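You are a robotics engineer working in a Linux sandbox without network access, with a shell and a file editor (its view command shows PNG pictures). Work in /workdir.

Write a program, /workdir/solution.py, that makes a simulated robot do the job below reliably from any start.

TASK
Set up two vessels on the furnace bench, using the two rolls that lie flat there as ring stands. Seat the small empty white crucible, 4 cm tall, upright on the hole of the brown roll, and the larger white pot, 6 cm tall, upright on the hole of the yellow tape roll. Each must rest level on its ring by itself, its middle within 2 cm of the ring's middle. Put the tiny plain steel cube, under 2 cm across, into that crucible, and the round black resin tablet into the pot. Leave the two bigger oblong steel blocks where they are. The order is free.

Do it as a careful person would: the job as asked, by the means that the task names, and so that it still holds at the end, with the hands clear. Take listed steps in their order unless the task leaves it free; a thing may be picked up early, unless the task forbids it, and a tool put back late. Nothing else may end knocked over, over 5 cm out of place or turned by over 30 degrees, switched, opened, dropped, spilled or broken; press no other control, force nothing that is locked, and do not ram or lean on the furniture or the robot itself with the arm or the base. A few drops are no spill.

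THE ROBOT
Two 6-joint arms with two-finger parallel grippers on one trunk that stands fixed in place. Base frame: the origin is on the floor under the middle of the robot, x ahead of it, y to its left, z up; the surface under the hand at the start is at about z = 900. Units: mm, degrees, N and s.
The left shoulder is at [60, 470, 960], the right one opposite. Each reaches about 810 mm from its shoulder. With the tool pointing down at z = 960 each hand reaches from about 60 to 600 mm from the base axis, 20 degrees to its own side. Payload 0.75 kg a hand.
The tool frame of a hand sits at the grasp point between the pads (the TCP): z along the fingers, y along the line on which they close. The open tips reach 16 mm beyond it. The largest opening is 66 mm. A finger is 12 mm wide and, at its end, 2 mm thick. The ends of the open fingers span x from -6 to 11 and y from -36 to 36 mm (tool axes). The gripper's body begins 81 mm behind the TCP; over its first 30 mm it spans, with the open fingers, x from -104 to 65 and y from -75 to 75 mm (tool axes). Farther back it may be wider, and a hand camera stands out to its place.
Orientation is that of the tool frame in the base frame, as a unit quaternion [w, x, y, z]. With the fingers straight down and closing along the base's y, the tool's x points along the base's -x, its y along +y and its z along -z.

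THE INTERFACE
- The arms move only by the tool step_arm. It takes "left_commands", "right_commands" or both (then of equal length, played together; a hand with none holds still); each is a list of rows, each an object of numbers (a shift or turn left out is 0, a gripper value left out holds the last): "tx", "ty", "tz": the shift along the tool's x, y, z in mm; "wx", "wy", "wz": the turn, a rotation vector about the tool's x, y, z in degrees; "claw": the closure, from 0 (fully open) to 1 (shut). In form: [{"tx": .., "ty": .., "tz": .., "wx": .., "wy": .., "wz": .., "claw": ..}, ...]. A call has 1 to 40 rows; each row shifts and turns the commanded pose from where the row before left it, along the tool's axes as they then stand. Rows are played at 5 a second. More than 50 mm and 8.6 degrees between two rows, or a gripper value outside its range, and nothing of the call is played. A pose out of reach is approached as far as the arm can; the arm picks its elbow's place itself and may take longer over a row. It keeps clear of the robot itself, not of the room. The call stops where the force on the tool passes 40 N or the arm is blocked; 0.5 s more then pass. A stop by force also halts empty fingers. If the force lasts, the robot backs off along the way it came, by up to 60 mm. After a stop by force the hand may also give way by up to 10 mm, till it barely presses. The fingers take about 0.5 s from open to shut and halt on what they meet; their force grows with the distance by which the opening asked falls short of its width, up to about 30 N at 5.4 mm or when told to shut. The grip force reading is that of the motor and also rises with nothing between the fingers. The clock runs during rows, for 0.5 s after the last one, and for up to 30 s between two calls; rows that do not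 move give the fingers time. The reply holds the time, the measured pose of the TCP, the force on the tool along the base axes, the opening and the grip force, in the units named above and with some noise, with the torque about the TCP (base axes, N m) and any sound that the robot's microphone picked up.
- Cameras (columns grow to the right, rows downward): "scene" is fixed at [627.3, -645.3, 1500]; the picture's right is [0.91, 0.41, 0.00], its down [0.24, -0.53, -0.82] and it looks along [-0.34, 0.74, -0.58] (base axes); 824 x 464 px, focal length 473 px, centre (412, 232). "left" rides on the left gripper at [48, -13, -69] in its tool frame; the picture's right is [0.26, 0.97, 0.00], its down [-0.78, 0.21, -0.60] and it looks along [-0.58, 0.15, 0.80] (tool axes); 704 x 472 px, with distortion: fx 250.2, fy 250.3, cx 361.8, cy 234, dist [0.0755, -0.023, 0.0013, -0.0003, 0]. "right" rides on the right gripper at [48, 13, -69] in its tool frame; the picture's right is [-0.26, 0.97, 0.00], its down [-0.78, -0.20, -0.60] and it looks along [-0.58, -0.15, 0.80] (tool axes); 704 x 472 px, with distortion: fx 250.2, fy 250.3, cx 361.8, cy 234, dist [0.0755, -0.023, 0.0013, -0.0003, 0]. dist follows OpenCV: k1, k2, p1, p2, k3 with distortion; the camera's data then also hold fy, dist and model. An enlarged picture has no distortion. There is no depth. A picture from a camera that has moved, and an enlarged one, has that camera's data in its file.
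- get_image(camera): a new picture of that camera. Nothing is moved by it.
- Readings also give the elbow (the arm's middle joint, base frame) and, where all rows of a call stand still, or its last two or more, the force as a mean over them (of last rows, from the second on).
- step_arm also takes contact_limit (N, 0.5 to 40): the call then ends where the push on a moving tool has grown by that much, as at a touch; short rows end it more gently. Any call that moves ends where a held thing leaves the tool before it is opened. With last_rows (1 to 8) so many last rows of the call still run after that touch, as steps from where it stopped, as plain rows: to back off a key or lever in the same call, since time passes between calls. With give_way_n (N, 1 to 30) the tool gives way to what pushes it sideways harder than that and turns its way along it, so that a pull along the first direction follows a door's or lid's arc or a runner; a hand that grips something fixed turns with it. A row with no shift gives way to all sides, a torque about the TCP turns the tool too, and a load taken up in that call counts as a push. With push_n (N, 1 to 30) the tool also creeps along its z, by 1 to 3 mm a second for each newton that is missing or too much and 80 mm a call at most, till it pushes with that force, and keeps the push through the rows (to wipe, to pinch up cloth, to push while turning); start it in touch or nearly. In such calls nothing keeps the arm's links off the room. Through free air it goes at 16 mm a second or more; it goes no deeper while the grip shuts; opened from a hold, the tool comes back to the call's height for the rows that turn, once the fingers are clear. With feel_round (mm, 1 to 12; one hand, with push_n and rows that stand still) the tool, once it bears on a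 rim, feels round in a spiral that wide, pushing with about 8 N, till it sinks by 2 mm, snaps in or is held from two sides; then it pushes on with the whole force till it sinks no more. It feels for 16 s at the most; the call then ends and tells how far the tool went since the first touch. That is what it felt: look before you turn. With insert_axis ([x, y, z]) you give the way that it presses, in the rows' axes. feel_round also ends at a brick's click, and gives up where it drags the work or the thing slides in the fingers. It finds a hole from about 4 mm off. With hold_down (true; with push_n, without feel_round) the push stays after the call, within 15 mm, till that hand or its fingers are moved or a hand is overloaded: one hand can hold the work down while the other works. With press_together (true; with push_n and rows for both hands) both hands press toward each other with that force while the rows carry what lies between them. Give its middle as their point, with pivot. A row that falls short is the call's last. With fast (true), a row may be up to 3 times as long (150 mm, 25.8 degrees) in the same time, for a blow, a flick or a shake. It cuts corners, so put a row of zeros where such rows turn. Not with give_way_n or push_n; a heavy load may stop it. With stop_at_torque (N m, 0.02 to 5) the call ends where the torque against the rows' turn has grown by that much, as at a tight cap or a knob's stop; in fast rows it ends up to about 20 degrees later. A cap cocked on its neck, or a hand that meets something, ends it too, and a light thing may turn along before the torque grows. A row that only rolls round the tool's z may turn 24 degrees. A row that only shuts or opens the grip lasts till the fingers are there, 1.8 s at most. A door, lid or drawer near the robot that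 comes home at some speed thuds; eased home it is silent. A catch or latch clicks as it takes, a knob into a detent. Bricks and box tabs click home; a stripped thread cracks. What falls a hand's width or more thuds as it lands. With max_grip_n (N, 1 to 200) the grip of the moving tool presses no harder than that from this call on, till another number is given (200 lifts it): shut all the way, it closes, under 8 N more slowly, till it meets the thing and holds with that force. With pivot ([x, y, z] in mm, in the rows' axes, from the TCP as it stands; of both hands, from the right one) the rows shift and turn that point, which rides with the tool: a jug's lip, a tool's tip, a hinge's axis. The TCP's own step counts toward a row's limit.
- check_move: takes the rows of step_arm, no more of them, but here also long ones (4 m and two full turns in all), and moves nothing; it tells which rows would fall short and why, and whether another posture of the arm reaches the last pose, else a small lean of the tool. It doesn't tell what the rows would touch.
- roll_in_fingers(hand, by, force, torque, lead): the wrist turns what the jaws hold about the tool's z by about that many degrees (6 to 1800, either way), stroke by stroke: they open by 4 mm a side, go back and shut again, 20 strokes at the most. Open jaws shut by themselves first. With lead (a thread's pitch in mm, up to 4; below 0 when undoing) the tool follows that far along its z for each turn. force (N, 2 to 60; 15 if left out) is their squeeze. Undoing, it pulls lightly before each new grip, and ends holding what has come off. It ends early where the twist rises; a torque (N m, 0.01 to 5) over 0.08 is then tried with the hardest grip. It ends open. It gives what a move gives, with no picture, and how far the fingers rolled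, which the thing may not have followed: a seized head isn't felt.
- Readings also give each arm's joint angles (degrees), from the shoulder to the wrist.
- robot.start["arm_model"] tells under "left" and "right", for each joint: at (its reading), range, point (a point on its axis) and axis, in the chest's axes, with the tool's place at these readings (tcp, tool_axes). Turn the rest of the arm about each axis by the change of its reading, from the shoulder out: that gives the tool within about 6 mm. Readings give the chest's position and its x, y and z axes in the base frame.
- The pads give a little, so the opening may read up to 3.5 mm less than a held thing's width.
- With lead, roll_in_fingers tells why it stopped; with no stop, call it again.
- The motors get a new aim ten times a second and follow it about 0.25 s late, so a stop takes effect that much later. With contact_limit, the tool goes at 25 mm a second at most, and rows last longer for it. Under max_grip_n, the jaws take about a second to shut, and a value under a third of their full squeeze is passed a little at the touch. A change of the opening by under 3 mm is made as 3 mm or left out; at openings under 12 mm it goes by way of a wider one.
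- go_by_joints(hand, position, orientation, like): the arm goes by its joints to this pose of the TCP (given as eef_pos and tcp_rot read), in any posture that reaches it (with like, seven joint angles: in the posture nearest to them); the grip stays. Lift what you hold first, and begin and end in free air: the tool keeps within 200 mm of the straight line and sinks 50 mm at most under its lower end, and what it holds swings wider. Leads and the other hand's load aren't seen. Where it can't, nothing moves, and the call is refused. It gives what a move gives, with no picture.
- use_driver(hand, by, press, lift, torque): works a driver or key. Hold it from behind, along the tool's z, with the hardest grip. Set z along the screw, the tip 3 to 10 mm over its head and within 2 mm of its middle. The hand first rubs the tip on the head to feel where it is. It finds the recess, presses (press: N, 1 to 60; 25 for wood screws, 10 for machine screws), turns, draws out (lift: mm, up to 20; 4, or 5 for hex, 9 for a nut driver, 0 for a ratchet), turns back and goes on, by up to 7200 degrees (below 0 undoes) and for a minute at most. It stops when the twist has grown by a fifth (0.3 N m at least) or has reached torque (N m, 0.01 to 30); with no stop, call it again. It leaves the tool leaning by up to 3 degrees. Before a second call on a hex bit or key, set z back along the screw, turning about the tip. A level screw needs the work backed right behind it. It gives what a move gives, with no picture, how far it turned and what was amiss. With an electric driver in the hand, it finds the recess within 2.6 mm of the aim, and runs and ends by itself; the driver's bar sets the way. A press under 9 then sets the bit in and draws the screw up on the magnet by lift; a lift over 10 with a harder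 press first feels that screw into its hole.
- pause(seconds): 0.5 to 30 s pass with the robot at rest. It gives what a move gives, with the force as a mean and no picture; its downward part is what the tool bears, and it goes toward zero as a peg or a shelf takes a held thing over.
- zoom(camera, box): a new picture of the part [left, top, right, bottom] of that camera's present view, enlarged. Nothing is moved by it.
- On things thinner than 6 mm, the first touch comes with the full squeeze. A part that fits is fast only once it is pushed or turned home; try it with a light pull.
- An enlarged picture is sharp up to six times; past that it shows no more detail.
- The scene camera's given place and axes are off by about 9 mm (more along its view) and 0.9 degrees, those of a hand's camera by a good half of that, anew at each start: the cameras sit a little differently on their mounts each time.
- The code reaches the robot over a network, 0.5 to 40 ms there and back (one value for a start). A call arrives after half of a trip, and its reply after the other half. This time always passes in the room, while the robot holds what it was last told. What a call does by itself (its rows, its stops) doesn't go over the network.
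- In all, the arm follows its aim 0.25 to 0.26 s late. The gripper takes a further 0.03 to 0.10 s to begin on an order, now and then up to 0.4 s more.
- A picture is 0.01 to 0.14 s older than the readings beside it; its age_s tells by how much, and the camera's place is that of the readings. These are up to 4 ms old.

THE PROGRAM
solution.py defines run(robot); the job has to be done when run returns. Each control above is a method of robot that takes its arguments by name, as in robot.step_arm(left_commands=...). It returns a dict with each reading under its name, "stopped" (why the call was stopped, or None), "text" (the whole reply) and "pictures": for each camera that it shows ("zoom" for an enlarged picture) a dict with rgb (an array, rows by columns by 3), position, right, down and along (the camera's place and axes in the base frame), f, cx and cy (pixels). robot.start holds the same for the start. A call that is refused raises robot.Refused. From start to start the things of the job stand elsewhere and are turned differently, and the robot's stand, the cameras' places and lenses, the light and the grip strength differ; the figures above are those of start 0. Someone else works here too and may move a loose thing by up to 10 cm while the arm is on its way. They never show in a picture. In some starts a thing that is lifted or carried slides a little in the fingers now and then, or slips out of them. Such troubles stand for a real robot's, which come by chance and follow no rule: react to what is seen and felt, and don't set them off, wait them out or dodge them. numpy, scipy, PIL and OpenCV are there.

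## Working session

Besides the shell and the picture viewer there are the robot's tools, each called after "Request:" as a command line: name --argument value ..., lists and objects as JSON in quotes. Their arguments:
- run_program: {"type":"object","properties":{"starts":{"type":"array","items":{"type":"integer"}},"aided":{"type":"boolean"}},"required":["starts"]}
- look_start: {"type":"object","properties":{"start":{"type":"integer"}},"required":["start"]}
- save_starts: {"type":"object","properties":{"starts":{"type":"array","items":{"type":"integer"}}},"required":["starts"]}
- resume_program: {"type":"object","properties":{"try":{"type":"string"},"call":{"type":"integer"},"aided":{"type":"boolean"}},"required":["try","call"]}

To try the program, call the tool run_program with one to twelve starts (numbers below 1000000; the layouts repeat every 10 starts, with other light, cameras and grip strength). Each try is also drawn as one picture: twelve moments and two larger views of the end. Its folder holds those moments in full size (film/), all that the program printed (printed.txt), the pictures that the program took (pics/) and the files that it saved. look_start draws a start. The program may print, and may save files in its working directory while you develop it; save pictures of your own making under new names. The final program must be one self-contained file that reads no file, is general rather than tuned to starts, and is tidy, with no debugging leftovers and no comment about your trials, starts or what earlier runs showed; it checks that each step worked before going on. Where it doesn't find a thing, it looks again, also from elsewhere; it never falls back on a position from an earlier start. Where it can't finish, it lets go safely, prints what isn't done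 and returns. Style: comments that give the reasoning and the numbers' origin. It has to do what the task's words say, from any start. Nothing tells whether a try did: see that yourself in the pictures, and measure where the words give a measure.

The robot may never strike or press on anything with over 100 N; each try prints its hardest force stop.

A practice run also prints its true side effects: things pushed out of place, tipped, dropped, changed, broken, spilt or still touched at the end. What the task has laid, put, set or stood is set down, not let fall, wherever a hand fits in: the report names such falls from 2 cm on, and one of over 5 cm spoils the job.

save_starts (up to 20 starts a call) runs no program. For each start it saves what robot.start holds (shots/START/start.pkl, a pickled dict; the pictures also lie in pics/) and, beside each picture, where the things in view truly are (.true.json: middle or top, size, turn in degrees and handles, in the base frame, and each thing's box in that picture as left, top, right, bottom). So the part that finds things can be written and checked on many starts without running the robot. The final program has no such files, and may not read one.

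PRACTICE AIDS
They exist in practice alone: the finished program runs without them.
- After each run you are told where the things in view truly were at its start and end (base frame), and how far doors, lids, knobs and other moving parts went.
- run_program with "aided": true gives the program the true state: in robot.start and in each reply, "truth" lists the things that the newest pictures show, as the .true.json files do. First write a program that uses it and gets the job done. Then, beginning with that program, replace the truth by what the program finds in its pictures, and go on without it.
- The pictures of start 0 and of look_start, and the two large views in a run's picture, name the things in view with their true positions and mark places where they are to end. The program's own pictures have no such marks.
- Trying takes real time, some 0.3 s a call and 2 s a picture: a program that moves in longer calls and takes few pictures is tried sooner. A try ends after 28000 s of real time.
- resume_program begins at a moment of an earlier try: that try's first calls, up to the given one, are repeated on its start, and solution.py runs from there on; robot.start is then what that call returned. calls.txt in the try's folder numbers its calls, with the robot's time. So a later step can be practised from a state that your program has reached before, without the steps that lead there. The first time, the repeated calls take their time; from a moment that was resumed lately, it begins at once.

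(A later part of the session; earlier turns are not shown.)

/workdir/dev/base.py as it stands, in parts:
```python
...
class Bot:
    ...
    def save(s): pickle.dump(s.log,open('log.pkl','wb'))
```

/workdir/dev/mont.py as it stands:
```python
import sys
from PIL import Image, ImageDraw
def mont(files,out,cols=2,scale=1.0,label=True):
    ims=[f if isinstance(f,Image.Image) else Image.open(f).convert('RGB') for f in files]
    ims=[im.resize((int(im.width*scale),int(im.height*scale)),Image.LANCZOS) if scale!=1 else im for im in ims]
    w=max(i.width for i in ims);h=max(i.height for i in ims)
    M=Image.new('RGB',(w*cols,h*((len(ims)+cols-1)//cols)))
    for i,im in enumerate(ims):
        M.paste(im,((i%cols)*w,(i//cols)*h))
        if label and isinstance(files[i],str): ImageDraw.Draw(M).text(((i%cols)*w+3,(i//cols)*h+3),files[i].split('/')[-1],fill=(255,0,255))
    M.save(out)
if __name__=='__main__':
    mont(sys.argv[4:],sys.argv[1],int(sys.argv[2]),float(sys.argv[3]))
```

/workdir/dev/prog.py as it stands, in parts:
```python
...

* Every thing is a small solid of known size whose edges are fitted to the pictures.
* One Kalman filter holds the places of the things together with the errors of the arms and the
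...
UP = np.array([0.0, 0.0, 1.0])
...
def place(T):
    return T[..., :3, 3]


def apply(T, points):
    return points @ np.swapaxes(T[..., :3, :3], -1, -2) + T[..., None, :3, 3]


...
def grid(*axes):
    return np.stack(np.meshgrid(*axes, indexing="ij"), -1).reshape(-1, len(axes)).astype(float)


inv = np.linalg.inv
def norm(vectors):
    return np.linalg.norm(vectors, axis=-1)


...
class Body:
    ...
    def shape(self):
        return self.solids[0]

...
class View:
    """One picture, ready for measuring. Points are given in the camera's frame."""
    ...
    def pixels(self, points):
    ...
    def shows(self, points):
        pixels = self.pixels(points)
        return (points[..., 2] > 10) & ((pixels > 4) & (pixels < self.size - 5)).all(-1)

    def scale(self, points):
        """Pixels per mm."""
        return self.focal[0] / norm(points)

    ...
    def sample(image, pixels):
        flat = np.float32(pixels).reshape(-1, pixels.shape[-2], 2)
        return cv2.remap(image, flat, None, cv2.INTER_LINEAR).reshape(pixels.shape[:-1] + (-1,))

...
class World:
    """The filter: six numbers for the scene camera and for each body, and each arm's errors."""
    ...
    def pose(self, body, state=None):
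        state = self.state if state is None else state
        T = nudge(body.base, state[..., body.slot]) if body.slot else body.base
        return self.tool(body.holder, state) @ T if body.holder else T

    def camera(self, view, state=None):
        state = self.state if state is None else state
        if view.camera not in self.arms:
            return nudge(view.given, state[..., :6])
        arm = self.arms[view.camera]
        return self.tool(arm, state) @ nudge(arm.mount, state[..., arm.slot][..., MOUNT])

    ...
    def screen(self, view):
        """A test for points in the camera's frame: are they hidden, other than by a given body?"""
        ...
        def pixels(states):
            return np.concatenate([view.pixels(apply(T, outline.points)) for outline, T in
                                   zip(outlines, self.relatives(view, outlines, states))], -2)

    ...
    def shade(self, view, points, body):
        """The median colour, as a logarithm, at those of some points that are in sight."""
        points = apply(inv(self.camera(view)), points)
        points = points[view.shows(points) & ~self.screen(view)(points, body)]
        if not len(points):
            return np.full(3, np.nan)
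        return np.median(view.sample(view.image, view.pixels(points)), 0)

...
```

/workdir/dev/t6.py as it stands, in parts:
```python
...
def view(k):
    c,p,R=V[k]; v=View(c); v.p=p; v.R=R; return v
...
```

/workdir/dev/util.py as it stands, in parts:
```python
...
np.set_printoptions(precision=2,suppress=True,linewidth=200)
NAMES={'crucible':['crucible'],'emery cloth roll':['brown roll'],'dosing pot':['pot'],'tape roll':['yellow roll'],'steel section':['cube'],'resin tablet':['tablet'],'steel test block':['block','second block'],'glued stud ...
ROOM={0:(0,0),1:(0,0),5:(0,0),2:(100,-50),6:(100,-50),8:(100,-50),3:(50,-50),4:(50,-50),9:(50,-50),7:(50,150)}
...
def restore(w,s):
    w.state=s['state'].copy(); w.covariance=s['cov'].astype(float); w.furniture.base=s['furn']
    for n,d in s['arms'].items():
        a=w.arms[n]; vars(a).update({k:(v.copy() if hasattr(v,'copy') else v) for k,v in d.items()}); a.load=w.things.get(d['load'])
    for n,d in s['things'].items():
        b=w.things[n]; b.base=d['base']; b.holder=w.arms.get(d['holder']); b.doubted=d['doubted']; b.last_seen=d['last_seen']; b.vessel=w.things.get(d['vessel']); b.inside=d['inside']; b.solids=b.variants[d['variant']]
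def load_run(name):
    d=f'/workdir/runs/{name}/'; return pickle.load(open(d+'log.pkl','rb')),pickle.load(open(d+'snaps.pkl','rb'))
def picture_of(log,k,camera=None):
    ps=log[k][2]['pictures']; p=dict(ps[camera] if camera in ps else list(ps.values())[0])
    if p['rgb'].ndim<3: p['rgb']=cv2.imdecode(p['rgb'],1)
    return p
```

```bash
cd /workdir/runs; for s in 0 3 5; do echo == $s; grep -n -B9 -A9 "held thing left the tool; the commanded pose is now the measured one$" 013_start$s/trace.txt | grep -v "^--" | cut -c1-170 | sed 's/stopped in row.*//' | awk '!seen[$0]++' | head -44; done
```

```text
== 0
26-15 MOVE right 6 to [457.1 -284.3 926.] az -37 t 20 miss [-0.6 1.8 0.4 0.1 0. 0.] q [100. -20. 61. 80.] F 7 
27-16 MOVE right 1 to [457.1 -284.3 926.] az -37 t 20 miss [-0.8 1.2 0. -0. 0. 0.] q [100. -20. 61. 80.] F 4 
28-17 LOOK right 250 cube 0.80/88 | new [] | dtool [0.3 -0.1 0.3 -0. 0.1 -0.]
29-17  true cube [456.0, -287.0, 907.0] tilt 0 z [900.0, 914.0] est [458.1 -285.2 907.9] lean 0.0
30-18 CLAW right 0.0 -> 15.2 13.9
31-19 MOVE right 6 to [455. -282.5 950.6] az -37 t 20 miss [0.8 1.1 -0.1 -0.1 0.3 -0.] q [97. -19. 65. 78.] F 9 
32-20 LOOK right 250 cube 0.71/92 | new [] | dtool [-0.2 -0.1 0.3 0. -0. -0.1]
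33-20  true cube [455.0, -285.0, 932.0] tilt 0 z [925.0, 939.0] est [457.1 -283.1 932.1] lean 1.3
34-20  held [0.3 -0.2 0.1 -0.6 0.9 -0.7]
35:21 MOVE right 20 to [429.6 -153.8 986.5] az 30 t 10 miss [-52.7 -82.8 -21.9 -0.4 -6.9 -44.] q [107. -14. 63. 64.] F 2 
36:21 ## the right arm stopped: 
37-21 ## the cube has slipped out of the fingers
38-22 LOOK scene 1372 crucib 0.74/198; tablet 0.80/81 | new ['cube'] | dtool 
39-22 ## right hand: the cube to the crucible
40-23 CLAW right 38.0 -> 38.0 0.1
41-24 MOVE right 4 to [375.6 -286.7 971.] az -21 t 0 miss [-0.2 -0.3 -3.2 -0.2 0.3 0.1] q [105. 2. 73. 51.] F 13 
42-25 LOOK right 250 crucib 0.89/46; cube 0.88/78 | new [] | dtool [-1.1 -0.2 -1.1 -0.1 -0.3 0.4]
43-25  true cube [371.0, -288.0, 908.0] tilt 90 z [900.0, 916.0] est [373.1 -286.2 908.1] lean 0.0
44-26 MOVE right 4 to [376.1 -287.4 951.] az -22 t 0 miss [-0.1 -2.1 0.1 -0. 0.1 -0.3] q [106. 2. 70. 52.] F 6 
45-27 MOVE right 1 to [376.1 -287.4 951.] az -22 t 0 miss [0.5 0.4 -0.1 0.1 0.1 0.] q [106. 3. 70. 52.] F 12 
192-122  true tablet [419.0, -68.0, 911.0] tilt 0 z [900.0, 922.0] est [419.5 -64.4 910.2] lean 0.2
193-123 MOVE left 1 to [417.8 -61.4 930.5] az -60 t 30 miss [-0.7 0.3 0.2 0.2 0.4 -0.3] q [55. -6. 54. 6.] F 11 
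194-124 LOOK left 250 brown 1.00/52; tablet 0.86/150; second 0.76/76 | new [] | dtool [-0. -0. -0.1 -0. 0. 0.]
195-124  true tablet [419.0, -68.0, 911.0] tilt 0 z [900.0, 922.0] est [419.5 -64.4 910.2] lean 0.2
196-125 CLAW left 0.0 -> 34.6 14.2
197-126 MOVE left 6 to [416.4 -58.7 957.] az -60 t 30 miss [0.1 1.9 -6.1 0.4 0.3 -0.1] q [53. -6. 57. 6.] F 9 
198-127 LOOK left 250 brown 1.00/136; tablet 0.88/128; second 0.74/136 | new [] | dtool [0.2 0.1 0.1 -0.1 0. -0.1]
199-127  true tablet [418.0, -63.0, 931.0] tilt 0 z [920.0, 942.0] est [419.4 -61. 929.9] lean 2.1
200-127  held [-0.4 0.5 1.2 0.1 1.5 -0.9]
201:128 MOVE left 15 to [306.1 89.7 1068.5] az -60 t 0 miss [ 74.7 -102.4 -30.7 -17.9 -10.5 -0.2] q [48. -4. 79. 4.] F 6 
202:128 ## the left arm stopped: 
203-128 ## the tablet has slipped out of the fingers
204-129 LOOK scene 1624 yellow 0.96/158; brown 1.00/38; pot 1.00/9; crucib 0.89/62; block 0.92/121; second 0.82/146 | new [] | dtool 
205-130 MOVE left 5 to [304.7 91.8 1070.6] az -60 t 0 miss [1.8 -2.1 -4. -0.1 0.2 0.1] q [61. -2. 100. 2.] F 25 
206-131 LOOK left 250 yellow 0.98/102; pot 0.97/213; block 0.93/14 | new [] | dtool [-0.5 0.1 -0.9 -0.2 -0.3 0.1]
207-131  EDGES pot 0.082 faint 0.012 in
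208-132 MOVE left 15 to [220. 470.1 1120.] az -0 t 0 miss [-6.9 0.8 5.6 -0.3 -0.9 0.2] q [110. -3. 107. -0.] F 8 
209-133 LOOK scene 2263 yellow 1.00/8; brown 1.00/51; crucib 0.91/92 | new [] | dtool 
210-134 LOOK scene 2515 yellow 0.98/305; pot 0.96/354; block 0.89/45; second 0.89/18 | new [] | dtool 
211-134 ## Both vessels are seated and filled.
== 3
18-10 MOVE right 6 to [535.2 -262.7 919.2] az 159 t 35 miss [1. 1.8 0.5 0.2 0. 0.3] q [ 92. -35. 51. -103.] F 15 
19-11 MOVE right 1 to [535.2 -262.7 919.2] az 159 t 35 miss [0.3 -1.1 -0.9 -0.2 0.3 -0.] q [ 92. -35. 51. -103.] F 16 
20-12 LOOK right 250 cube 0.94/78 | new [] | dtool [0.8 -0.9 1.2 -0.1 -0. -0.1]
21-12  true cube [541.0, -267.0, 907.0] tilt 0 z [900.0, 914.0] est [543.7 -266.4 906.8] lean 0.0
22-13 MOVE right 1 to [535. -263. 919.1] az 159 t 35 miss [-0.6 -0.7 -1.9 0.2 0.4 -0.4] q [ 92. -35. 51. -102.] F 16 
23-14 MOVE right 1 to [535. -263. 919.1] az 159 t 35 miss [0.2 1.1 -0.8 0.1 -0. 0.1] q [ 92. -35. 50. -102.] F 17 
24-15 LOOK right 250 cube 0.92/78 | new [] | dtool [-0. -0.3 0.2 -0. 0. -0.1]
25-15  true cube [541.0, -267.0, 907.0] tilt 0 z [900.0, 914.0] est [543.6 -266.5 906.8] lean 0.0
26-16 CLAW right 0.0 -> 15.2 14.2
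27:17 MOVE right 6 to [531.5 -261.1 942.9] az 159 t 35 miss [-0.5 -0.6 -1.6 -0.2 0.3 -0.1] q [ 91. -34. 53. -104.] F 7 
28:17 ## the right arm stopped: 
29-17 ## the cube has slipped out of the fingers
30-18 LOOK scene 1504 brown 1.00/13; crucib 0.72/182; block 0.85/13 | new [] | dtool 
31-18  EDGES crucible 0.030 faint 0.021 in
32-19 MOVE right 19 to [437.6 -263.5 1016.7] az 75 t 15 miss [0.4 -0.9 -1.8 -0.5 -0.1 -0.] q [69. -8. 101. -41.] F 22 
33-20 LOOK right 250 crucib 0.74/194; block 0.84/44 | new [] | dtool [0.4 0.2 -1.6 0. -0.1 0.4]
34-20  EDGES crucible 0.049 faint 0.011 in
35-20 ## right hand: the crucible to the brown roll
36-21 CLAW right 66.0 -> 65.8 0.1
37-22 MOVE right 13 to [442.7 -331.7 967.6] az 105 t 55 miss [0.4 -0.8 -0.6 0.1 0.2 0.1] q [ 97. 54. 89. -119.] F 8 
82-51  true tablet [415.0, -129.0, 911.0] tilt 0 z [900.0, 922.0] est [416.7 -128. 910.8] lean 0.0
83-52 MOVE left 5 to [414. -123.3 930.] az -60 t 40 miss [0.6 0.7 0.3 0.1 -0.3 0.1] q [50. -3. 42. 2.] F 23 
84-53 LOOK left 250 brown 0.96/24; tablet 0.83/149; block 0.71/65; second 1.00/27 | new [] | dtool [-0. -0.2 0.1 0. -0. -0.1]
85-53  true tablet [415.0, -129.0, 911.0] tilt 0 z [900.0, 922.0] est [416.7 -128. 910.8] lean 0.1
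86-54 CLAW left 0.0 -> 34.8 14.3
87-55 MOVE left 6 to [413.5 -120.9 954.7] az -60 t 40 miss [ 0.3 0.2 -11. 1. 0.6 -0.1] q [48. -3. 46. 2.] F 9 
88-56 LOOK left 250 brown 0.98/43; tablet 0.81/131; block 0.75/106 | new [] | dtool [-0.1 -0.3 -0.4 0. -0.1 0.1]
89-56  true tablet [414.0, -125.0, 925.0] tilt 1 z [913.0, 936.0] est [417.4 -126.5 923.7] lean 0.7
90-56  held [-1.1 0.2 1.4 0.5 -1.3 -0.7]
91:57 MOVE left 24 to [419.9 270.7 1008.7] az 0 t 40 miss [-37. -307.6 -38.7 0.2 0.2 -47.4] q [80. 11. 35. -21.] F 7 
92:57 ## the left arm stopped: 
93-57 ## the tablet has slipped out of the fingers
94-58 LOOK scene 1727 yellow 0.96/327; brown 0.86/122; crucib 0.94/18; block 0.83/70; second 0.80/128 | new ['tablet'] | dtool 
95-58 ## left hand: the tablet to the pot
96-59 CLAW left 60.0 -> 59.6 0.1
97-60 MOVE left 1 to [392.6 -58.6 967.6] az -45 t 35 miss [0.2 0.4 -2. 0. 0.2 -0.1] q [67. 9. 47. -20.] F 21 
98-61 LOOK left 250 yellow 0.99/267; brown 0.86/44; tablet 0.90/96; block 0.77/75; second 0.82/215 | new [] | dtool [-0.1 0.3 -0.1 -0. 0. -0.1]
99-61  true tablet [413.0, -81.0, 911.0] tilt 0 z [900.0, 922.0] est [414. -79.8 910.7] lean 0.0
100-62 MOVE left 4 to [400.7 -66.5 951.] az -45 t 35 miss [2.5 0.5 -1.3 0. -0.3 -0.2] q [64. 10. 46. -20.] F 20 
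101-63 MOVE left 1 to [400.7 -66.5 951.] az -45 t 35 miss [-0. -0.9 0.6 -0. 0.1 0.4] q [63. 10. 46. -21.] F 7 
== 5
28-14 LOOK right 250 block 0.67/99; second 0.58/78; cube 0.64/75 | new [] | dtool [0.3 -0.2 0.1 -0.1 -0. 0.]
29-14  true cube [371.0, -150.0, 907.0] tilt 0 z [900.0, 914.0] est [372.5 -142.9 908.] lean 0.0
30-15 MOVE right 4 to [360.9 -145.8 949.5] az 14 t 20 miss [0.7 -0.7 0.7 0. -0.2 -0.2] q [104. -17. 53. 48.] F 7 
31-16 LOOK right 250 block 0.68/91; second 0.81/31; cube 0.69/84 | new [] | dtool [0.3 0.1 -0.4 -0.1 -0.1 -0.]
32-16  true cube [371.0, -150.0, 907.0] tilt 0 z [900.0, 914.0] est [370.6 -143.6 907.9] lean 0.0
33-17 MOVE right 6 to [369.4 -143.9 926.] az 14 t 20 miss [0.4 -0. -1.2 0.2 -0.2 -0.2] q [104. -17. 49. 49.] F 7 
34-18 LOOK right 250 block 0.75/53; cube 0.67/100 | new [] | dtool [-0.6 0. 0.8 -0. 0.2 0.1]
35-18  true cube [371.0, -150.0, 907.0] tilt 0 z [900.0, 914.0] est [370.5 -143.5 907.9] lean 0.0
36-19 CLAW right 0.0 -> 15.2 15.0
37:20 MOVE right 6 to [368.2 -145.8 949.4] az 14 t 20 miss [-0.2 0.1 0.7 0.1 0.1 0.3] q [102. -16. 53. 47.] F 6 
38:20 ## the right arm stopped: 
39-20 ## the cube has slipped out of the fingers
40-21 LOOK scene 1378 brown 0.94/36; crucib 0.77/239; block 0.80/107 | new ['cube'] | dtool 
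41-21  EDGES crucible 0.018 faint 0.011 in
42-21 ## right hand: the cube to the crucible
43-22 CLAW right 38.0 -> 38.0 0.0
44-23 MOVE right 1 to [355. -151.4 968.3] az 14 t 20 miss [0.7 -0.4 -4.3 -0.6 0.2 0.] q [103. -16. 56. 49.] F 16 
45-24 LOOK right 250 block 0.54/89; second 0.84/56; cube 0.57/76 | new [] | dtool [-0.1 -1.3 0.2 -0.1 -0. 0.1]
46-24  true cube [369.0, -153.0, 907.0] tilt 0 z [900.0, 914.0] est [370.9 -146.9 907.5] lean 0.0
47-25 MOVE right 4 to [359.4 -149.6 949.5] az 14 t 20 miss [-0.6 0.7 -0.3 0. 0.1 0.2] q [104. -16. 53. 48.] F 7 
```

```bash
cd /workdir/dev; export OMP_NUM_THREADS=1 OPENBLAS_NUM_THREADS=1; cat > i1.py <<'EOF'
from util import *
import prog as P, glob, os
from prog import *
out=[]
for d in sorted(glob.glob('/workdir/runs/013_start*')):
    name=os.path.basename(d); log,snaps=load_run(name); w=World(log[0][2])
    # truth timeline
    last={}; tl=[]
    for e in log:
        for t in e[2].get('truth',[]) or []: last[t['name']]=t
        tl.append(dict(last))
    fills={}
    for k,cam,pre,post,shown in snaps:
        if 'pictures' not in log[k][2] or k<4: continue
        restore(w,post)
        for v,c,tv,tc in(('crucible','cube','crucible','steel section'),('pot','tablet','dosing pot','resin tablet')):
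            V=w.things[v]
            if v not in shown or cam=='scene' or w.things[c].holder: continue
            p=picture_of(log,k,cam); view=View(cam,p)
            T=inv(w.camera(view))@w.pose(V); eye=place(inv(T))
            e=eye-V.height*UP; ang=np.degrees(np.arctan2(norm(e[:2]),e[2])); sc=view.scale(place(T))
            if ang>55 or sc<1.0: continue
            cpx=view.pixels(apply(T,(V.height*UP)[None]))[0]; r=V.shape.radii[-1]*sc*1.6
            M=np.array([[60/r,0,60-cpx[0]*60/r],[0,60/r,60-cpx[1]*60/r]])
            crop=cv2.warpAffine(p['rgb'],M,(120,120),flags=cv2.INTER_CUBIC)
            out.append((v,name[-1],k,ang,sc,w.things[c].inside,crop))
for v in('crucible','pot'):
    L=[o for o in out if o[0]==v]; L=L[::max(1,len(L)//110)]; n=15; im=np.zeros((120*((len(L)+n-1)//n),120*n,3),np.uint8)
    for i,o in enumerate(L):
        c=o[-1].copy(); cv2.putText(c,'%s/%d %d%s'%(o[1],o[2],o[3],'I' if o[5] else ''),(1,10),0,0.38,(255,0,255),1)
        im[i//n*120:i//n*120+120,i%n*120:i%n*120+120]=c
    Image.fromarray(im).save(f'/tmp/{v}.png'); print(v,len(L))
EOF
python3 i1.py
```

```text
crucible 21
pot 21
```

View /tmp/crucible.png

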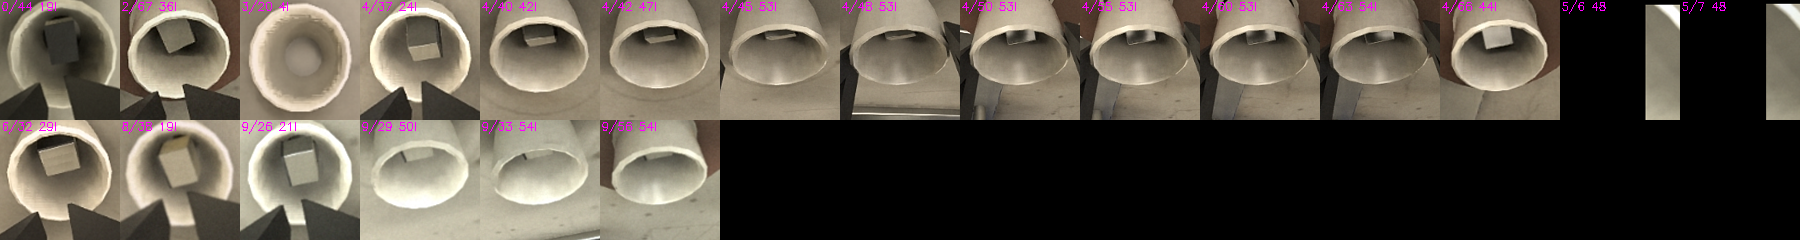

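View /tmp/pot.png

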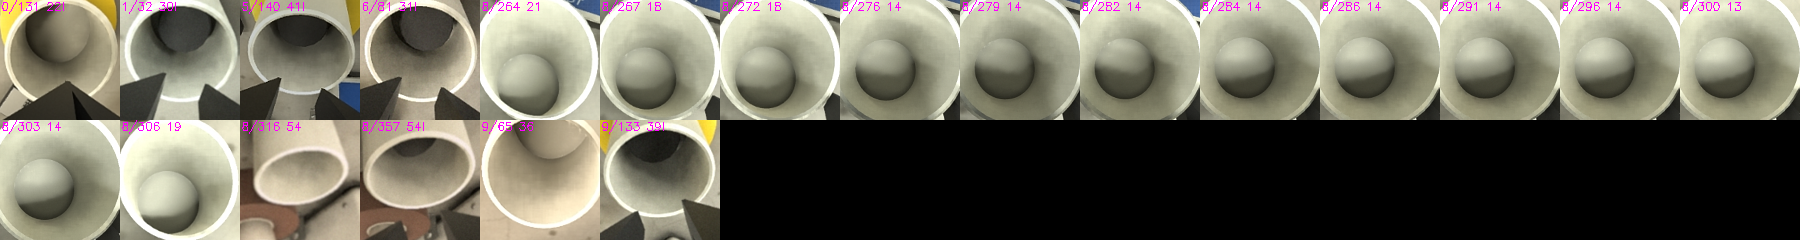

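```bash
cd /workdir/dev; export OMP_NUM_THREADS=1 OPENBLAS_NUM_THREADS=1; cat > i2.py <<'EOF'
from util import *
import prog as P, glob, os, sys
from prog import *
def meas(self,view,vessel):
    T = inv(self.camera(view)) @ self.pose(vessel)
    eye, mouth = place(inv(T)), vessel.shape.radii[-1] - vessel.shape.wall
    points = grid(*2 * [np.arange(-13, 13, 0.5)], [22])
    points = points[norm(points[:, :2]) < 13]
    crossing = points + (eye - points) * (vessel.height - 22) / (eye[2] - 22)
    seen = apply(T, points)
    keep = (norm(crossing[:, :2]) < mouth - 3) & view.shows(seen)
    if not keep.any() or eye[2]<vessel.height: return None
    keep[keep] = ~self.screen(view)(seen[keep], vessel)
    if keep.mean()<0.15: return None
    px=view.pixels(seen[keep])
    rim=self.shade(view,apply(self.pose(vessel),vessel.shape.rings[-1]*[.95,.95,1]),vessel).mean()
    b=view.sample(view.image,px).mean(-1)-rim; s=view.sample(view.strength,px)
    return keep.mean(),view.scale(place(T)),np.median(b),np.percentile(b,20),np.percentile(s,90),np.percentile(s,97),view.faint,np.exp(rim)-25
rows={'crucible':[],'pot':[]}
for d in sorted(glob.glob('/workdir/runs/%s_start*'%sys.argv[1])):
    name=os.path.basename(d); log,snaps=load_run(name); w=World(log[0][2])
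    for k,cam,pre,post,shown in snaps:
        if 'pictures' not in log[k][2]: continue
        restore(w,post); view=None
        for v,c in(('crucible','cube'),('pot','tablet')):
            if v not in shown: continue
            view=view or View(cam,picture_of(log,k if k>3 or cam=='scene' else 0,cam)); m=meas(w,view,w.things[v])
            if m: rows[v].append((name[-8:],k,cam,'IN' if w.things[c].inside else 'held' if w.things[c].holder else '--',np.round(m,3)))
for v in rows:
    print(v,'keep scale med p20 s90 s97 faint rim')
    for r in sorted(rows[v],key=lambda r:r[3]):
        if r[-1][1]>1.0: print('  ',r[0][-1],r[1],r[2][0],r[3],*r[-1][:-1].round(2).tolist(),int(r[-1][-1]))
EOF
python3 i2.py 013
```

```text
crucible keep scale med p20 s90 s97 faint rim
   0 1 s -- 0.42 1.21 -0.59 -0.71 0.02 0.04 0.01 198
   0 2 s -- 0.43 1.55 -0.61 -0.76 0.02 0.03 0.01 212
   0 22 s -- 0.43 1.71 -0.78 -0.81 0.02 0.02 0.01 170
   1 1 s -- 0.66 1.39 -0.64 -0.74 0.05 0.09 0.02 207
   1 58 s -- 0.66 2.58 -0.74 -0.83 0.02 0.09 0.02 170
   1 60 s -- 0.66 2.58 -0.74 -0.84 0.02 0.09 0.02 170
   1 62 s -- 0.66 2.58 -0.75 -0.85 0.02 0.09 0.02 172
   2 1 s -- 0.8 1.39 -0.66 -0.73 0.08 0.09 0.02 157
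   3 1 s -- 0.77 1.34 -0.53 -0.63 0.04 0.06 0.02 215
   3 18 s -- 0.77 1.81 -0.6 -0.7 0.03 0.04 0.02 191
   4 1 s -- 0.96 1.36 -0.42 -0.56 0.06 0.09 0.01 210
   5 1 s -- 0.53 1.62 -0.51 -0.63 0.02 0.03 0.01 214
   5 6 r -- 0.24 1.67 -0.57 -0.6 0.01 0.01 0.01 229
   5 7 r -- 0.24 1.67 -0.58 -0.6 0.01 0.01 0.01 208
   5 21 s -- 0.53 1.89 -0.52 -0.62 0.02 0.02 0.01 213
   6 1 s -- 0.59 1.3 -0.56 -0.66 0.03 0.04 0.02 198
   6 2 s -- 0.26 1.57 -0.68 -0.78 0.02 0.02 0.02 206
   9 1 s -- 0.84 1.37 -0.67 -0.71 0.13 0.16 0.01 202
   0 44 r IN 1.0 1.62 -0.92 -1.07 0.11 0.15 0.01 156
   2 67 r IN 0.72 1.46 -0.83 -1.36 0.22 0.29 0.03 212
   2 140 s IN 0.51 2.55 -0.85 -1.1 0.18 0.25 0.02 175
   3 20 r IN 1.0 1.29 -0.53 -0.7 0.04 0.06 0.01 223
   3 134 s IN 0.38 2.57 -0.55 -0.62 0.01 0.02 0.02 212
   3 135 s IN 0.38 2.57 -0.61 -0.69 0.01 0.02 0.02 216
   4 37 r IN 0.95 1.44 -0.85 -0.94 0.12 0.15 0.01 236
   4 40 r IN 0.57 1.46 -0.79 -1.1 0.17 0.24 0.02 194
   4 42 r IN 0.46 1.69 -0.71 -1.02 0.18 0.22 0.02 183
   4 45 r IN 0.32 1.98 -0.56 -0.75 0.15 0.19 0.02 166
   4 48 r IN 0.32 1.99 -0.51 -0.74 0.14 0.18 0.02 152
   4 50 r IN 0.32 1.99 -0.71 -0.93 0.16 0.28 0.02 160
   4 55 r IN 0.32 1.99 -0.73 -0.94 0.16 0.28 0.02 168
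   4 60 r IN 0.34 1.99 -0.7 -0.93 0.14 0.26 0.02 163
   4 63 r IN 0.28 2.01 -0.64 -0.9 0.14 0.18 0.02 146
   4 66 r IN 0.53 1.52 -0.88 -1.26 0.3 0.37 0.02 197
   4 132 s IN 0.73 2.58 -0.73 -0.93 0.18 0.24 0.01 231
   5 51 s IN 0.53 1.46 -0.68 -0.85 0.11 0.16 0.02 193
   6 32 r IN 0.86 1.48 -0.68 -0.89 0.19 0.27 0.02 225
   6 106 s IN 0.26 2.57 -0.7 -0.78 0.02 0.03 0.02 212
   8 38 r IN 0.98 1.58 -0.61 -0.82 0.11 0.14 0.02 227
   8 42 s IN 0.69 1.39 -0.51 -0.78 0.1 0.16 0.01 235
   8 90 s IN 0.72 1.48 -0.57 -0.73 0.1 0.15 0.01 224
   8 151 s IN 0.46 1.44 -0.55 -0.63 0.19 0.22 0.01 209
   8 156 s IN 0.46 1.46 -0.54 -0.62 0.2 0.22 0.01 208
   8 311 s IN 0.24 1.38 -0.52 -0.57 0.05 0.08 0.01 216
   8 314 s IN 0.24 1.74 -0.55 -0.61 0.03 0.05 0.01 224
   8 393 s IN 0.24 2.56 -0.56 -0.62 0.03 0.05 0.01 229
   9 26 r IN 0.99 1.49 -0.72 -0.87 0.11 0.16 0.01 251
   9 29 r IN 0.37 1.53 -0.42 -0.47 0.06 0.1 0.02 228
   9 33 r IN 0.26 1.77 -0.32 -0.38 0.04 0.08 0.02 197
   9 56 r IN 0.24 1.66 -0.64 -0.72 0.08 0.09 0.02 208
   9 135 s IN 0.62 2.57 -0.63 -1.03 0.1 0.16 0.01 217
   0 35 r held 0.76 1.67 -0.69 -0.82 0.05 0.08 0.01 162
   0 37 r held 0.62 1.76 -0.65 -0.76 0.05 0.07 0.01 175
   0 39 r held 0.18 2.07 -0.81 -0.92 0.05 0.09 0.01 129
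   2 54 r held 0.83 1.59 -0.83 -0.87 0.04 0.06 0.03 221
   2 57 r held 0.78 1.71 -0.88 -0.95 0.05 0.1 0.03 192
   2 62 r held 0.27 1.92 -1.35 -1.49 0.07 0.09 0.03 188
   4 27 r held 0.95 1.44 -0.62 -0.68 0.03 0.04 0.02 227
   4 30 r held 0.79 1.55 -0.69 -0.76 0.04 0.04 0.01 231
   4 32 r held 0.17 1.83 -0.93 -1.1 0.08 0.13 0.01 208
   5 33 r held 0.22 1.92 -0.62 -0.74 0.06 0.07 0.02 188
   6 21 r held 0.88 1.57 -0.63 -0.68 0.02 0.03 0.02 239
   6 25 r held 0.64 1.68 -0.71 -0.8 0.04 0.04 0.01 242
   8 22 r held 0.72 1.63 -0.56 -0.68 0.04 0.06 0.01 239
   8 25 r held 0.62 1.71 -0.59 -0.73 0.04 0.07 0.02 238
   8 30 r held 0.28 1.96 -0.76 -0.88 0.03 0.05 0.02 209
   8 33 r held 0.23 1.99 -0.84 -0.99 0.03 0.04 0.01 227
   9 16 r held 0.6 1.53 -0.43 -0.59 0.04 0.06 0.01 252
   9 18 r held 0.51 1.62 -0.5 -0.65 0.05 0.06 0.01 252
pot keep scale med p20 s90 s97 faint rim
   4 2 s -- 0.16 1.26 -0.66 -0.69 0.08 0.1 0.01 213
   4 3 s -- 0.16 1.52 -0.64 -0.7 0.06 0.06 0.01 208
   8 264 l -- 1.0 1.51 -0.42 -0.59 0.03 0.04 0.01 250
   8 267 l -- 1.0 1.65 -0.55 -0.72 0.03 0.04 0.01 252
   8 272 l -- 1.0 1.66 -0.54 -0.72 0.03 0.04 0.01 253
   8 276 l -- 1.0 1.96 -0.6 -0.96 0.03 0.04 0.01 250
   8 279 l -- 1.0 1.95 -0.67 -0.99 0.03 0.04 0.01 238
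   8 282 l -- 1.0 1.96 -0.68 -0.98 0.03 0.04 0.01 252
   9 65 l -- 0.76 1.25 -0.54 -0.7 0.04 0.04 0.01 245
   0 131 l IN 1.0 1.31 -0.66 -0.92 0.03 0.04 0.01 227
   1 32 l IN 0.99 1.36 -1.17 -1.2 0.02 0.03 0.02 249
   4 133 s IN 0.36 2.56 -1.17 -1.18 0.01 0.01 0.01 219
   5 140 l IN 0.55 1.31 -1.26 -1.31 0.01 0.01 0.02 190
   6 81 l IN 0.98 1.36 -1.11 -1.14 0.02 0.03 0.03 243
   9 133 r IN 0.68 1.36 -1.63 -1.66 0.03 0.04 0.02 240
   9 136 s IN 0.18 2.47 -1.15 -1.16 0.01 0.01 0.01 218
   1 21 l held 1.0 1.32 -0.65 -0.92 0.04 0.05 0.02 219
   1 25 l held 0.84 1.46 -0.72 -1.05 0.03 0.04 0.02 211
   1 27 l held 0.23 1.7 -1.02 -1.3 0.04 0.04 0.02 207
   2 89 l held 0.38 1.54 -0.68 -0.84 0.05 0.06 0.03 203
   4 81 l held 0.18 1.54 -1.33 -1.42 0.06 0.06 0.02 150
   5 126 l held 0.84 1.35 -0.71 -0.92 0.03 0.04 0.02 179
   5 128 l held 0.72 1.46 -0.73 -1.0 0.04 0.06 0.02 169
   6 71 l held 0.86 1.34 -0.52 -0.75 0.05 0.06 0.03 198
   6 74 l held 0.77 1.43 -0.53 -0.75 0.05 0.06 0.03 215
   8 331 r held 0.4 1.64 -1.24 -1.35 0.04 0.05 0.02 186
   8 335 r held 0.24 1.7 -1.4 -1.48 0.05 0.06 0.02 205
   8 340 r held 0.22 1.69 -1.39 -1.48 0.05 0.06 0.02 171
   8 342 r held 0.22 1.69 -1.4 -1.47 0.05 0.06 0.02 193
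   9 118 r held 0.88 1.47 -0.95 -1.07 0.03 0.04 0.02 210
   9 123 r held 0.81 1.53 -1.06 -1.2 0.03 0.04 0.02 199
   9 126 r held 0.81 1.51 -1.04 -1.19 0.03 0.04 0.02 207
```

```bash
cd /workdir/runs; head -8 013_start1/trace.txt | cut -c1-200; grep -v "EDGES\|held \[" 013_start8/trace.txt | awk '/left hand: the pot to a free spot/{f=1} f' | head -110 | cut -c1-175
```

```text
0 LOOK scene 435 | new ['yellow roll', 'brown roll', 'pot', 'crucible', 'tablet', 'block', 'second block'] | dtool 
0  EDGES crucible 0.132 faint 0.023 empty
1 LOOK scene 1086 brown 0.99/319; crucib 0.85/175; block 0.84/94 | new ['cube'] | dtool 
1  EDGES crucible 0.069 faint 0.018 empty
2 LOOK scene 1374 yellow 0.97/263; brown 0.98/272; pot 0.83/112; tablet 0.80/83; block 0.76/119; second 0.79/102; cube 0.50/14 | new [] | dtool 
3 LOOK scene 1741 yellow 0.94/186; pot 0.94/247 | new ['stud', 'second stud'] | dtool 
3 LOOK left 250 pot 0.94/115; stud 0.67/49; second 0.62/42 | new [] | dtool [12.5 -2.5 1.4 -3.7 -1.4 2.2]
3 LOOK right 250 yellow 1.00/68; brown 0.94/65; crucib 0.65/107; tablet 0.75/65; block 0.81/58; second 0.65/82 | new [] | dtool [-0.3 -0.8 -0.5 -0.9 1.5 0.3]
249 ## left hand: the pot to a free spot
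250 MOVE right 21 to [220. -470.1 1120.] az -0 t 0 miss [-5.2 -0.8 8.6 -1.7 -2.9 -1.6] q [111. -2. 103. 7.] F 9 
251 CLAW left 66.0 -> 66.0 0.2
252 MOVE left 11 to [444.8 303.6 977.2] az -0 t 45 miss [1.8 -5.8 -2. -0.3 -0.2 -0.4] q [123. 56. 32. -72.] F 9 
253 LOOK left 250 yellow 0.68/104; brown 0.50/10; pot 0.55/257 | new ['stud'] | dtool [-0.2 -2.9 2. 0.6 -0.8 -0.1]
253  true pot [497.0, 323.0, 930.0] tilt 0 z [900.0, 960.0] est [483.4 303.7 930.] lean 0.0
254 MOVE left 5 to [459.4 303.7 963.1] az -0 t 45 miss [0.5 -2.9 0.3 0.4 0.2 -0.5] q [122. 55. 30. -70.] F 11 
255 MOVE left 1 to [459.4 303.7 963.1] az -0 t 45 miss [1.3 -2.2 0.2 -0.1 -0.2 0.1] q [122. 56. 29. -72.] F 14 
256 MOVE left 1 to [459.4 303.7 963.1] az -0 t 45 miss [0.3 -1.6 0.3 -0. -0.2 -0.1] q [122. 56. 29. -71.] F 13 
257 LOOK left 250 yellow 0.84/49; pot 0.70/20; stud 0.48/216 | new [] | dtool [-0.3 -0.6 2.5 0.1 -0. 0.]
257  true pot [497.0, 323.0, 930.0] tilt 0 z [900.0, 960.0] est [483.4 303.8 930.] lean 0.0
258 MOVE left 1 to [459.4 303.8 963.2] az -0 t 45 miss [0.3 -0.7 1.2 0.5 -0.3 -0.7] q [122. 56. 29. -71.] F 11 
259 LOOK left 250 yellow 0.88/48; pot 0.85/48; stud 0.34/218? | new [] | dtool [-0.2 -0.3 -0.1 0.1 0. 0.1]
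259  true pot [497.0, 323.0, 930.0] tilt 0 z [900.0, 960.0] est [483.4 303.7 930.1] lean 0.0
259 ## something is in the way to the pot
260 LOOK left 250 yellow 0.90/48; pot 0.88/52; stud 0.34/218? | new [] | dtool [-0.1 -0.3 -0.1 0.1 0. 0.1]
260  true pot [497.0, 323.0, 930.0] tilt 0 z [900.0, 960.0] est [483.5 303.5 930.2] lean 0.1
261 MOVE left 10 to [426.6 302.5 995.3] az -1 t 45 miss [-2. 0. -3.3 -0.4 0.6 0.4] q [125. 50. 35. -67.] F 14 
261 ## left hand: the pot to a free spot
262 CLAW left 66.0 -> 66.0 0.2
263 MOVE left 35 to [448.3 303.6 980.5] az 180 t 35 miss [0.2 -1.1 -3.1 -0.3 0.5 -0.4] q [115. 31. 40. 134.] F 6 
264 LOOK left 250 stud 0.10/125?; yellow 0.80/153; pot 0.46/347 | new [] | dtool [-4. -3.5 -0. 0.5 0.7 0.8]
264  true pot [497.0, 323.0, 930.0] tilt 0 z [900.0, 960.0] est [483.8 304.9 929.9] lean 0.0
265 MOVE left 5 to [460.1 304.9 963.7] az 180 t 35 miss [-1. 1.5 -4.3 0.3 0.4 0.2] q [116. 33. 35. 133.] F 4 
266 MOVE left 1 to [460.1 304.9 963.7] az 180 t 35 miss [0.3 -0.1 0.2 -0.1 0.2 0.5] q [115. 32. 36. 133.] F 10 
267 LOOK left 250 yellow 0.61/111; pot 0.89/368 | new [] | dtool [-1.3 0.1 0.9 0.2 -0.2 0.5]
267  true pot [497.0, 323.0, 930.0] tilt 0 z [900.0, 960.0] est [484. 305.5 929.7] lean 0.0
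268 MOVE left 1 to [460.3 305.5 963.5] az 180 t 35 miss [1.5 -1.8 2.7 -0.7 -0.5 -0.] q [115. 31. 34. 135.] F 6 
269 MOVE left 1 to [460.3 305.5 963.5] az 180 t 35 miss [-1.7 1.3 -3.4 0.3 0.2 -0.1] q [116. 32. 35. 135.] F 5 
270 MOVE left 1 to [460.3 305.5 963.5] az 180 t 35 miss [-3.4 1.2 -4.2 0.4 0.7 0.] q [116. 31. 35. 135.] F 5 
271 MOVE left 2 to [460.3 305.5 963.5] az 180 t 35 miss [0.7 0.5 0. -0.1 -0.2 -0.1] q [115. 31. 35. 135.] F 6 
272 LOOK left 250 yellow 0.67/107; pot 0.90/368 | new [] | dtool [-0.4 -0.1 0.5 0.2 -0. 0.2]
272  true pot [497.0, 323.0, 930.0] tilt 0 z [900.0, 960.0] est [484.1 305.8 929.6] lean 0.0
273 MOVE left 6 to [474.8 305.8 943.] az 180 t 35 miss [1.6 0.6 2.2 -0.1 -0.3 0.2] q [115. 33. 31. 134.] F 12 
274 MOVE left 1 to [474.8 305.8 943.] az 180 t 35 miss [0.6 -1.6 1.1 -0.5 -0.2 -0.5] q [115. 32. 31. 135.] F 6 
275 MOVE left 1 to [474.8 305.8 943.] az 180 t 35 miss [-0.2 -1.1 0.4 0. -0. -0.5] q [115. 33. 31. 134.] F 4 
276 LOOK left 250 yellow 0.95/59; pot 0.74/474 | new [] | dtool [-0.6 0.4 -1. 0.3 -0. -0.1]
276  true pot [497.0, 323.0, 930.0] tilt 0 z [900.0, 960.0] est [484.1 305.9 929.5] lean 0.0
277 MOVE left 1 to [474.8 305.9 942.9] az -180 t 35 miss [0.8 2. 0.5 -0.1 0.2 0.6] q [114. 32. 32. 134.] F 7 
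278 MOVE left 1 to [474.8 305.9 942.9] az -180 t 35 miss [0.2 -0.1 -0.4 0.1 -0.1 -0.2] q [115. 33. 31. 134.] F 12 
279 LOOK left 250 yellow 1.00/54; pot 0.72/479 | new [] | dtool [-0.3 -0. 0.3 0. -0.1 0.1]
279  true pot [497.0, 323.0, 930.0] tilt 0 z [900.0, 960.0] est [484. 306. 929.5] lean 0.0
280 CLAW left 0.0 -> 57.2 12.6
281 MOVE left 6 to [471.1 305.7 967.7] az 180 t 35 miss [-1.7 -0.5 0.1 -0.3 0. -0.2] q [113. 30. 35. 138.] F 9 
282 LOOK left 250 yellow 0.90/91; pot 0.70/468 | new [] | dtool [-0.1 0.6 0.3 -0. 0.1 0.1]
282  true pot [492.0, 322.0, 956.0] tilt 0 z [926.0, 986.0] est [479.1 306. 955.1] lean 0.6
283 MOVE left 30 to [494.1 2.3 960.9] az 165 t 35 miss [3.4 3.1 -1.9 0. -0.1 -0.2] q [53. 28. 58. 136.] F 21 
284 LOOK left 250 brown 0.10/125; pot 0.91/470; tablet 0.08/103; block 0.44/153 | new ['tablet', 'block', 'stud'] | dtool [1.5 -0. -1.9 0.3 0.3 -0.]
284  true pot [519.0, 19.0, 941.0] tilt 0 z [911.0, 972.0] est [508.6 3.4 943.9] lean 0.2
285 MOVE left 2 to [495.9 1.8 950.9] az 165 t 34 miss [-0.3 -0.9 -1.2 0.3 0.2 0.] q [53. 28. 58. 134.] F 6 
286 LOOK left 250 brown 0.14/80; pot 0.92/469; tablet 0.91/105; block 0.96/157; stud 0.31/123? | new [] | dtool [0.5 -0. -0.3 0.1 0.1 0.]
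286  true pot [516.0, 14.0, 934.0] tilt 0 z [904.0, 964.0] est [505.4 -1. 936.5] lean 0.3
287 MOVE left 1 to [495.9 1.8 948.9] az 165 t 34 miss [0.3 -0.6 -2.7 0.4 0. -0.] q [54. 29. 57. 134.] F 12 
288 MOVE left 1 to [495.9 1.8 948.9] az 165 t 34 miss [0.5 -0.7 -3.4 0.1 -0.1 -0.2] q [55. 29. 57. 134.] F 27 
289 MOVE left 1 to [495.9 1.8 948.9] az 165 t 34 miss [-0.2 0.2 -1.7 0. 0.2 0.2] q [54. 29. 57. 134.] F 9 
290 MOVE left 1 to [495.9 1.8 948.9] az 165 t 34 miss [0. 0.4 -1.3 -0.1 0.2 0.2] q [55. 28. 57. 134.] F 23 
291 LOOK left 250 brown 0.10/84; stud 0.41/126?; pot 0.92/470; tablet 0.93/102; block 0.97/158 | new [] | dtool [0.4 0.5 0.1 0. 0.1 0.]
291  true pot [516.0, 16.0, 932.0] tilt 0 z [902.0, 962.0] est [505.5 0.6 934.5] lean 0.3
292 MOVE left 1 to [495.8 1.8 948.9] az 165 t 34 miss [-0.9 -1.3 1.1 -0. 0.1 -0.] q [54. 29. 57. 134.] F 19 
293 MOVE left 1 to [495.8 1.8 948.9] az 165 t 34 miss [-1.1 1.5 -2.3 0.4 0.2 -0.1] q [55. 29. 57. 134.] F 29 
294 MOVE left 1 to [495.8 1.8 948.9] az 165 t 34 miss [-0.5 1.3 -2.3 -0.1 0.1 0.4] q [55. 29. 57. 133.] F 4 
295 MOVE left 1 to [495.8 1.8 948.9] az 165 t 34 miss [-0.1 1.1 -1.8 -0.2 -0.1 0.3] q [55. 29. 56. 133.] F 15 
296 LOOK left 250 brown 0.12/84; stud 0.36/127?; pot 0.91/470; tablet 0.92/102; block 0.97/159 | new [] | dtool [-0.1 0.2 -0.2 0. 0.1 0.1]
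296  true pot [515.0, 16.0, 931.0] tilt 0 z [901.0, 962.0] est [505. 1. 933.6] lean 0.2
297 MOVE left 1 to [495.8 1.8 949.] az 165 t 34 miss [0.5 -1.6 5. -0.4 -0.4 -0.3] q [54. 29. 57. 134.] F 22 
298 MOVE left 2 to [495.8 1.8 949.] az 165 t 34 miss [-0.3 0.8 2.5 0.2 0. -0.] q [54. 29. 58. 134.] F 10 
299 MOVE left 1 to [495.8 1.8 949.] az 165 t 34 miss [0.6 -0.2 0.6 -0.1 -0.3 0.1] q [55. 29. 57. 134.] F 8 
300 LOOK left 250 brown 0.20/86; stud 0.26/123; pot 0.91/470; tablet 0.91/101; block 0.97/156 | new ['stud'] | dtool [0.3 -0.3 0.1 0. 0. -0.1]
300  true pot [516.0, 14.0, 934.0] tilt 0 z [904.0, 965.0] est [505.9 -0.8 936.7] lean 0.3
301 MOVE left 7 to [495.8 1.8 934.] az 165 t 34 miss [2.7 -1.3 10.4 -0.6 -1.1 -0.2] q [56. 30. 55. 133.] F 8 
303 LOOK left 250 brown 0.09/89; pot 0.92/471; tablet 0.99/89; block 0.96/161; stud 0.59/127 | new [] | dtool [-0.1 0.3 0. -0.1 0.1 -0.]
303  true pot [517.0, 14.0, 931.0] tilt 0 z [901.0, 961.0] est [507.5 -1.5 932.9] lean 0.5
304 CLAW left 66.0 -> 66.0 0.1
305 MOVE left 10 to [473.7 8. 982.3] az 164 t 35 miss [0.9 -2.7 0.4 0.1 0. -0.4] q [58. 29. 58. 134.] F 24 
306 LOOK left 250 brown 0.14/105; pot 0.91/312; tablet 0.96/99; block 0.89/130; stud 0.48/84 | new [] | dtool [0.3 -0.9 1.6 0.2 0.3 -0.3]
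306  true pot [518.0, 14.0, 930.0] tilt 0 z [900.0, 960.0] est [507.1 -1.4 933.] lean 0.3
306 ## right hand: the pot to a free spot
307 MOVE left 35 to [220. 469.9 1120.] az 0 t 0 miss [-7. 2. -4.1 -1.1 -2.1 0.5] q [110. 4. 105. 5.] F 12 
308 CLAW right 66.0 -> 66.0 0.1
309 MOVE right 19 to [489.6 -30.8 977.8] az 59 t 40 miss [10.9 -11.4 -15.1 -0.9 0.8 -1.8] q [71. 16. 39. -24.] F 22 
310 LOOK right 250 yellow 0.25/48; brown 0.92/50; pot 0.25/235?; crucib 0.47/87; block 0.18/154; stud 0.05/62 | new ['block'] | dtool [0.3 -1.4 2.3 -0.1 0.4 0.1]
311 LOOK scene 1321 yellow 0.99/68; brown 0.63/126; crucib 0.95/131; second 0.83/89 | new [] | dtool 
311 ## the pot is not where it was
312 LOOK right 250 yellow 0.63/30; brown 0.91/54; pot 0.28/230?; crucib 0.51/89; block 0.87/150; stud 0.05/61 | new [] | dtool [0.1 -0.5 0.3 -0.1 0. 0.2]
313 MOVE right 10 to [486.1 -68.1 1000.6] az 58 t 38 miss [-1.1 -1.3 -0.3 -0.2 0.1 -0.1] q [76. 16. 42. -24.] F 22 
314 LOOK scene 1662 brown 0.65/166; crucib 0.97/163; second 0.70/120 | new [] | dtool 
315 MOVE right 3 to [450.3 -57.8 1038.6] az 45 t 30 miss [0.9 -1.9 -5.8 -0.3 -0.3 -0.3] q [68. -2. 56. 4.] F 22 
316 LOOK right 250 yellow 0.56/98; brown 0.90/67; pot 0.17/192; crucib 0.51/70; block 0.44/126; stud 0.14/42? | new ['pot', 'block'] | dtool [1.3 -0.2 0.2 -0.6 -0.5 0.4]
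316 ## right hand: the tablet to the pot
317 CLAW right 60.0 -> 59.0 0.1
318 MOVE right 4 to [372.4 -37.3 971.] az 60 t 30 miss [-2.7 1.8 4.6 0.9 0.2 -0.3] q [88. 6. 42. -8.] F 20 
319 LOOK right 250 yellow 0.60/144; pot 0.63/75; tablet 0.04/124; block 0.65/86; second 0.60/207 | new ['tablet'] | dtool [0.6 -1.9 0.2 0.4 -0.2 -0.3]
319  true tablet [399.0, 1.0, 911.0] tilt 0 z [900.0, 922.0] est [388.5 -6.3 910.5] lean 0.0
320 MOVE right 7 to [380.5 -20. 952.5] az 60 t 30 miss [1.7 1.8 -2.3 -0.5 0.1 -0.2] q [82. 4. 42. -8.] F 20 
321 MOVE right 1 to [380.5 -20. 952.5] az 60 t 30 miss [-0.7 -0.1 1.9 0.3 0.2 -0.] q [83. 5. 42. -8.] F 20 
322 MOVE right 1 to [380.5 -20. 952.5] az 60 t 30 miss [1. 1.1 -2.8 0.2 0.1 -0.1] q [83. 5. 41. -8.] F 16 
323 MOVE right 1 to [380.5 -20. 952.5] az 60 t 30 miss [-0.9 -0.5 0.1 -0.3 -0.1 -0.1] q [83. 4. 42. -8.] F 20 
324 LOOK right 250 yellow 0.65/146; pot 0.70/70; tablet 0.69/137; block 0.65/91; second 0.62/151 | new [] | dtool [-0. -1. 0.1 0.1 0.1 -0.]
324  true tablet [399.0, 1.0, 911.0] tilt 0 z [900.0, 922.0] est [388.5 -6.1 910.3] lean 0.0
325 MOVE right 6 to [386.8 -9. 930.6] az 60 t 30 miss [1.1 -0.2 0. -0.1 -0.1 0.3] q [81. 5. 40. -9.] F 18 
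326 LOOK right 250 yellow 0.66/147; pot 0.57/68; tablet 0.66/165; block 0.80/90; second 0.49/88 | new [] | dtool [-0.2 -0.6 0.4 0.1 -0. -0.]
326  true tablet [399.0, 1.0, 911.0] tilt 0 z [900.0, 922.0] est [388.4 -5.9 910.2] lean 0.0
327 CLAW right 0.0 -> 34.8 12.5
328 MOVE right 6 to [386.3 -10.5 956.7] az 60 t 30 miss [-1.3 0.8 0.6 0.1 0.5 0.2] q [79. 6. 44. -9.] F 8 
329 LOOK right 250 pot 0.24/29; yellow 0.55/92; tablet 0.83/139; block 0.61/23; second 0.45/99 | new [] | dtool [0.3 0.1 -0. -0. -0.1 -0.1]
329  true tablet [397.0, -1.0, 937.0] tilt 1 z [926.0, 948.0] est [387.6 -6.9 936.1] lean 2.6
330 MOVE right 9 to [504.8 4.2 1011.8] az 45 t 40 miss [0.2 3.4 -3. -0.3 -0.1 0.1] q [51. -3. 49. 4.] F 30 
331 LOOK right 250 yellow 0.65/253; brown 0.61/67; pot 0.57/237; tablet 0.80/139 | new [] | dtool [1. -1.1 -1.1 0.1 -0.7 0.2]
331  true tablet [520.0, 16.0, 990.0] tilt 10 z [975.0, 1005.0] est [512. 10.9 987.] lean 7.8
332 MOVE right 2 to [505.3 4.6 1001.6] az 45 t 40 miss [-0.5 -0.4 -2.5 -0.3 0.4 -0.1] q [52. -2. 48. 5.] F 33 
```

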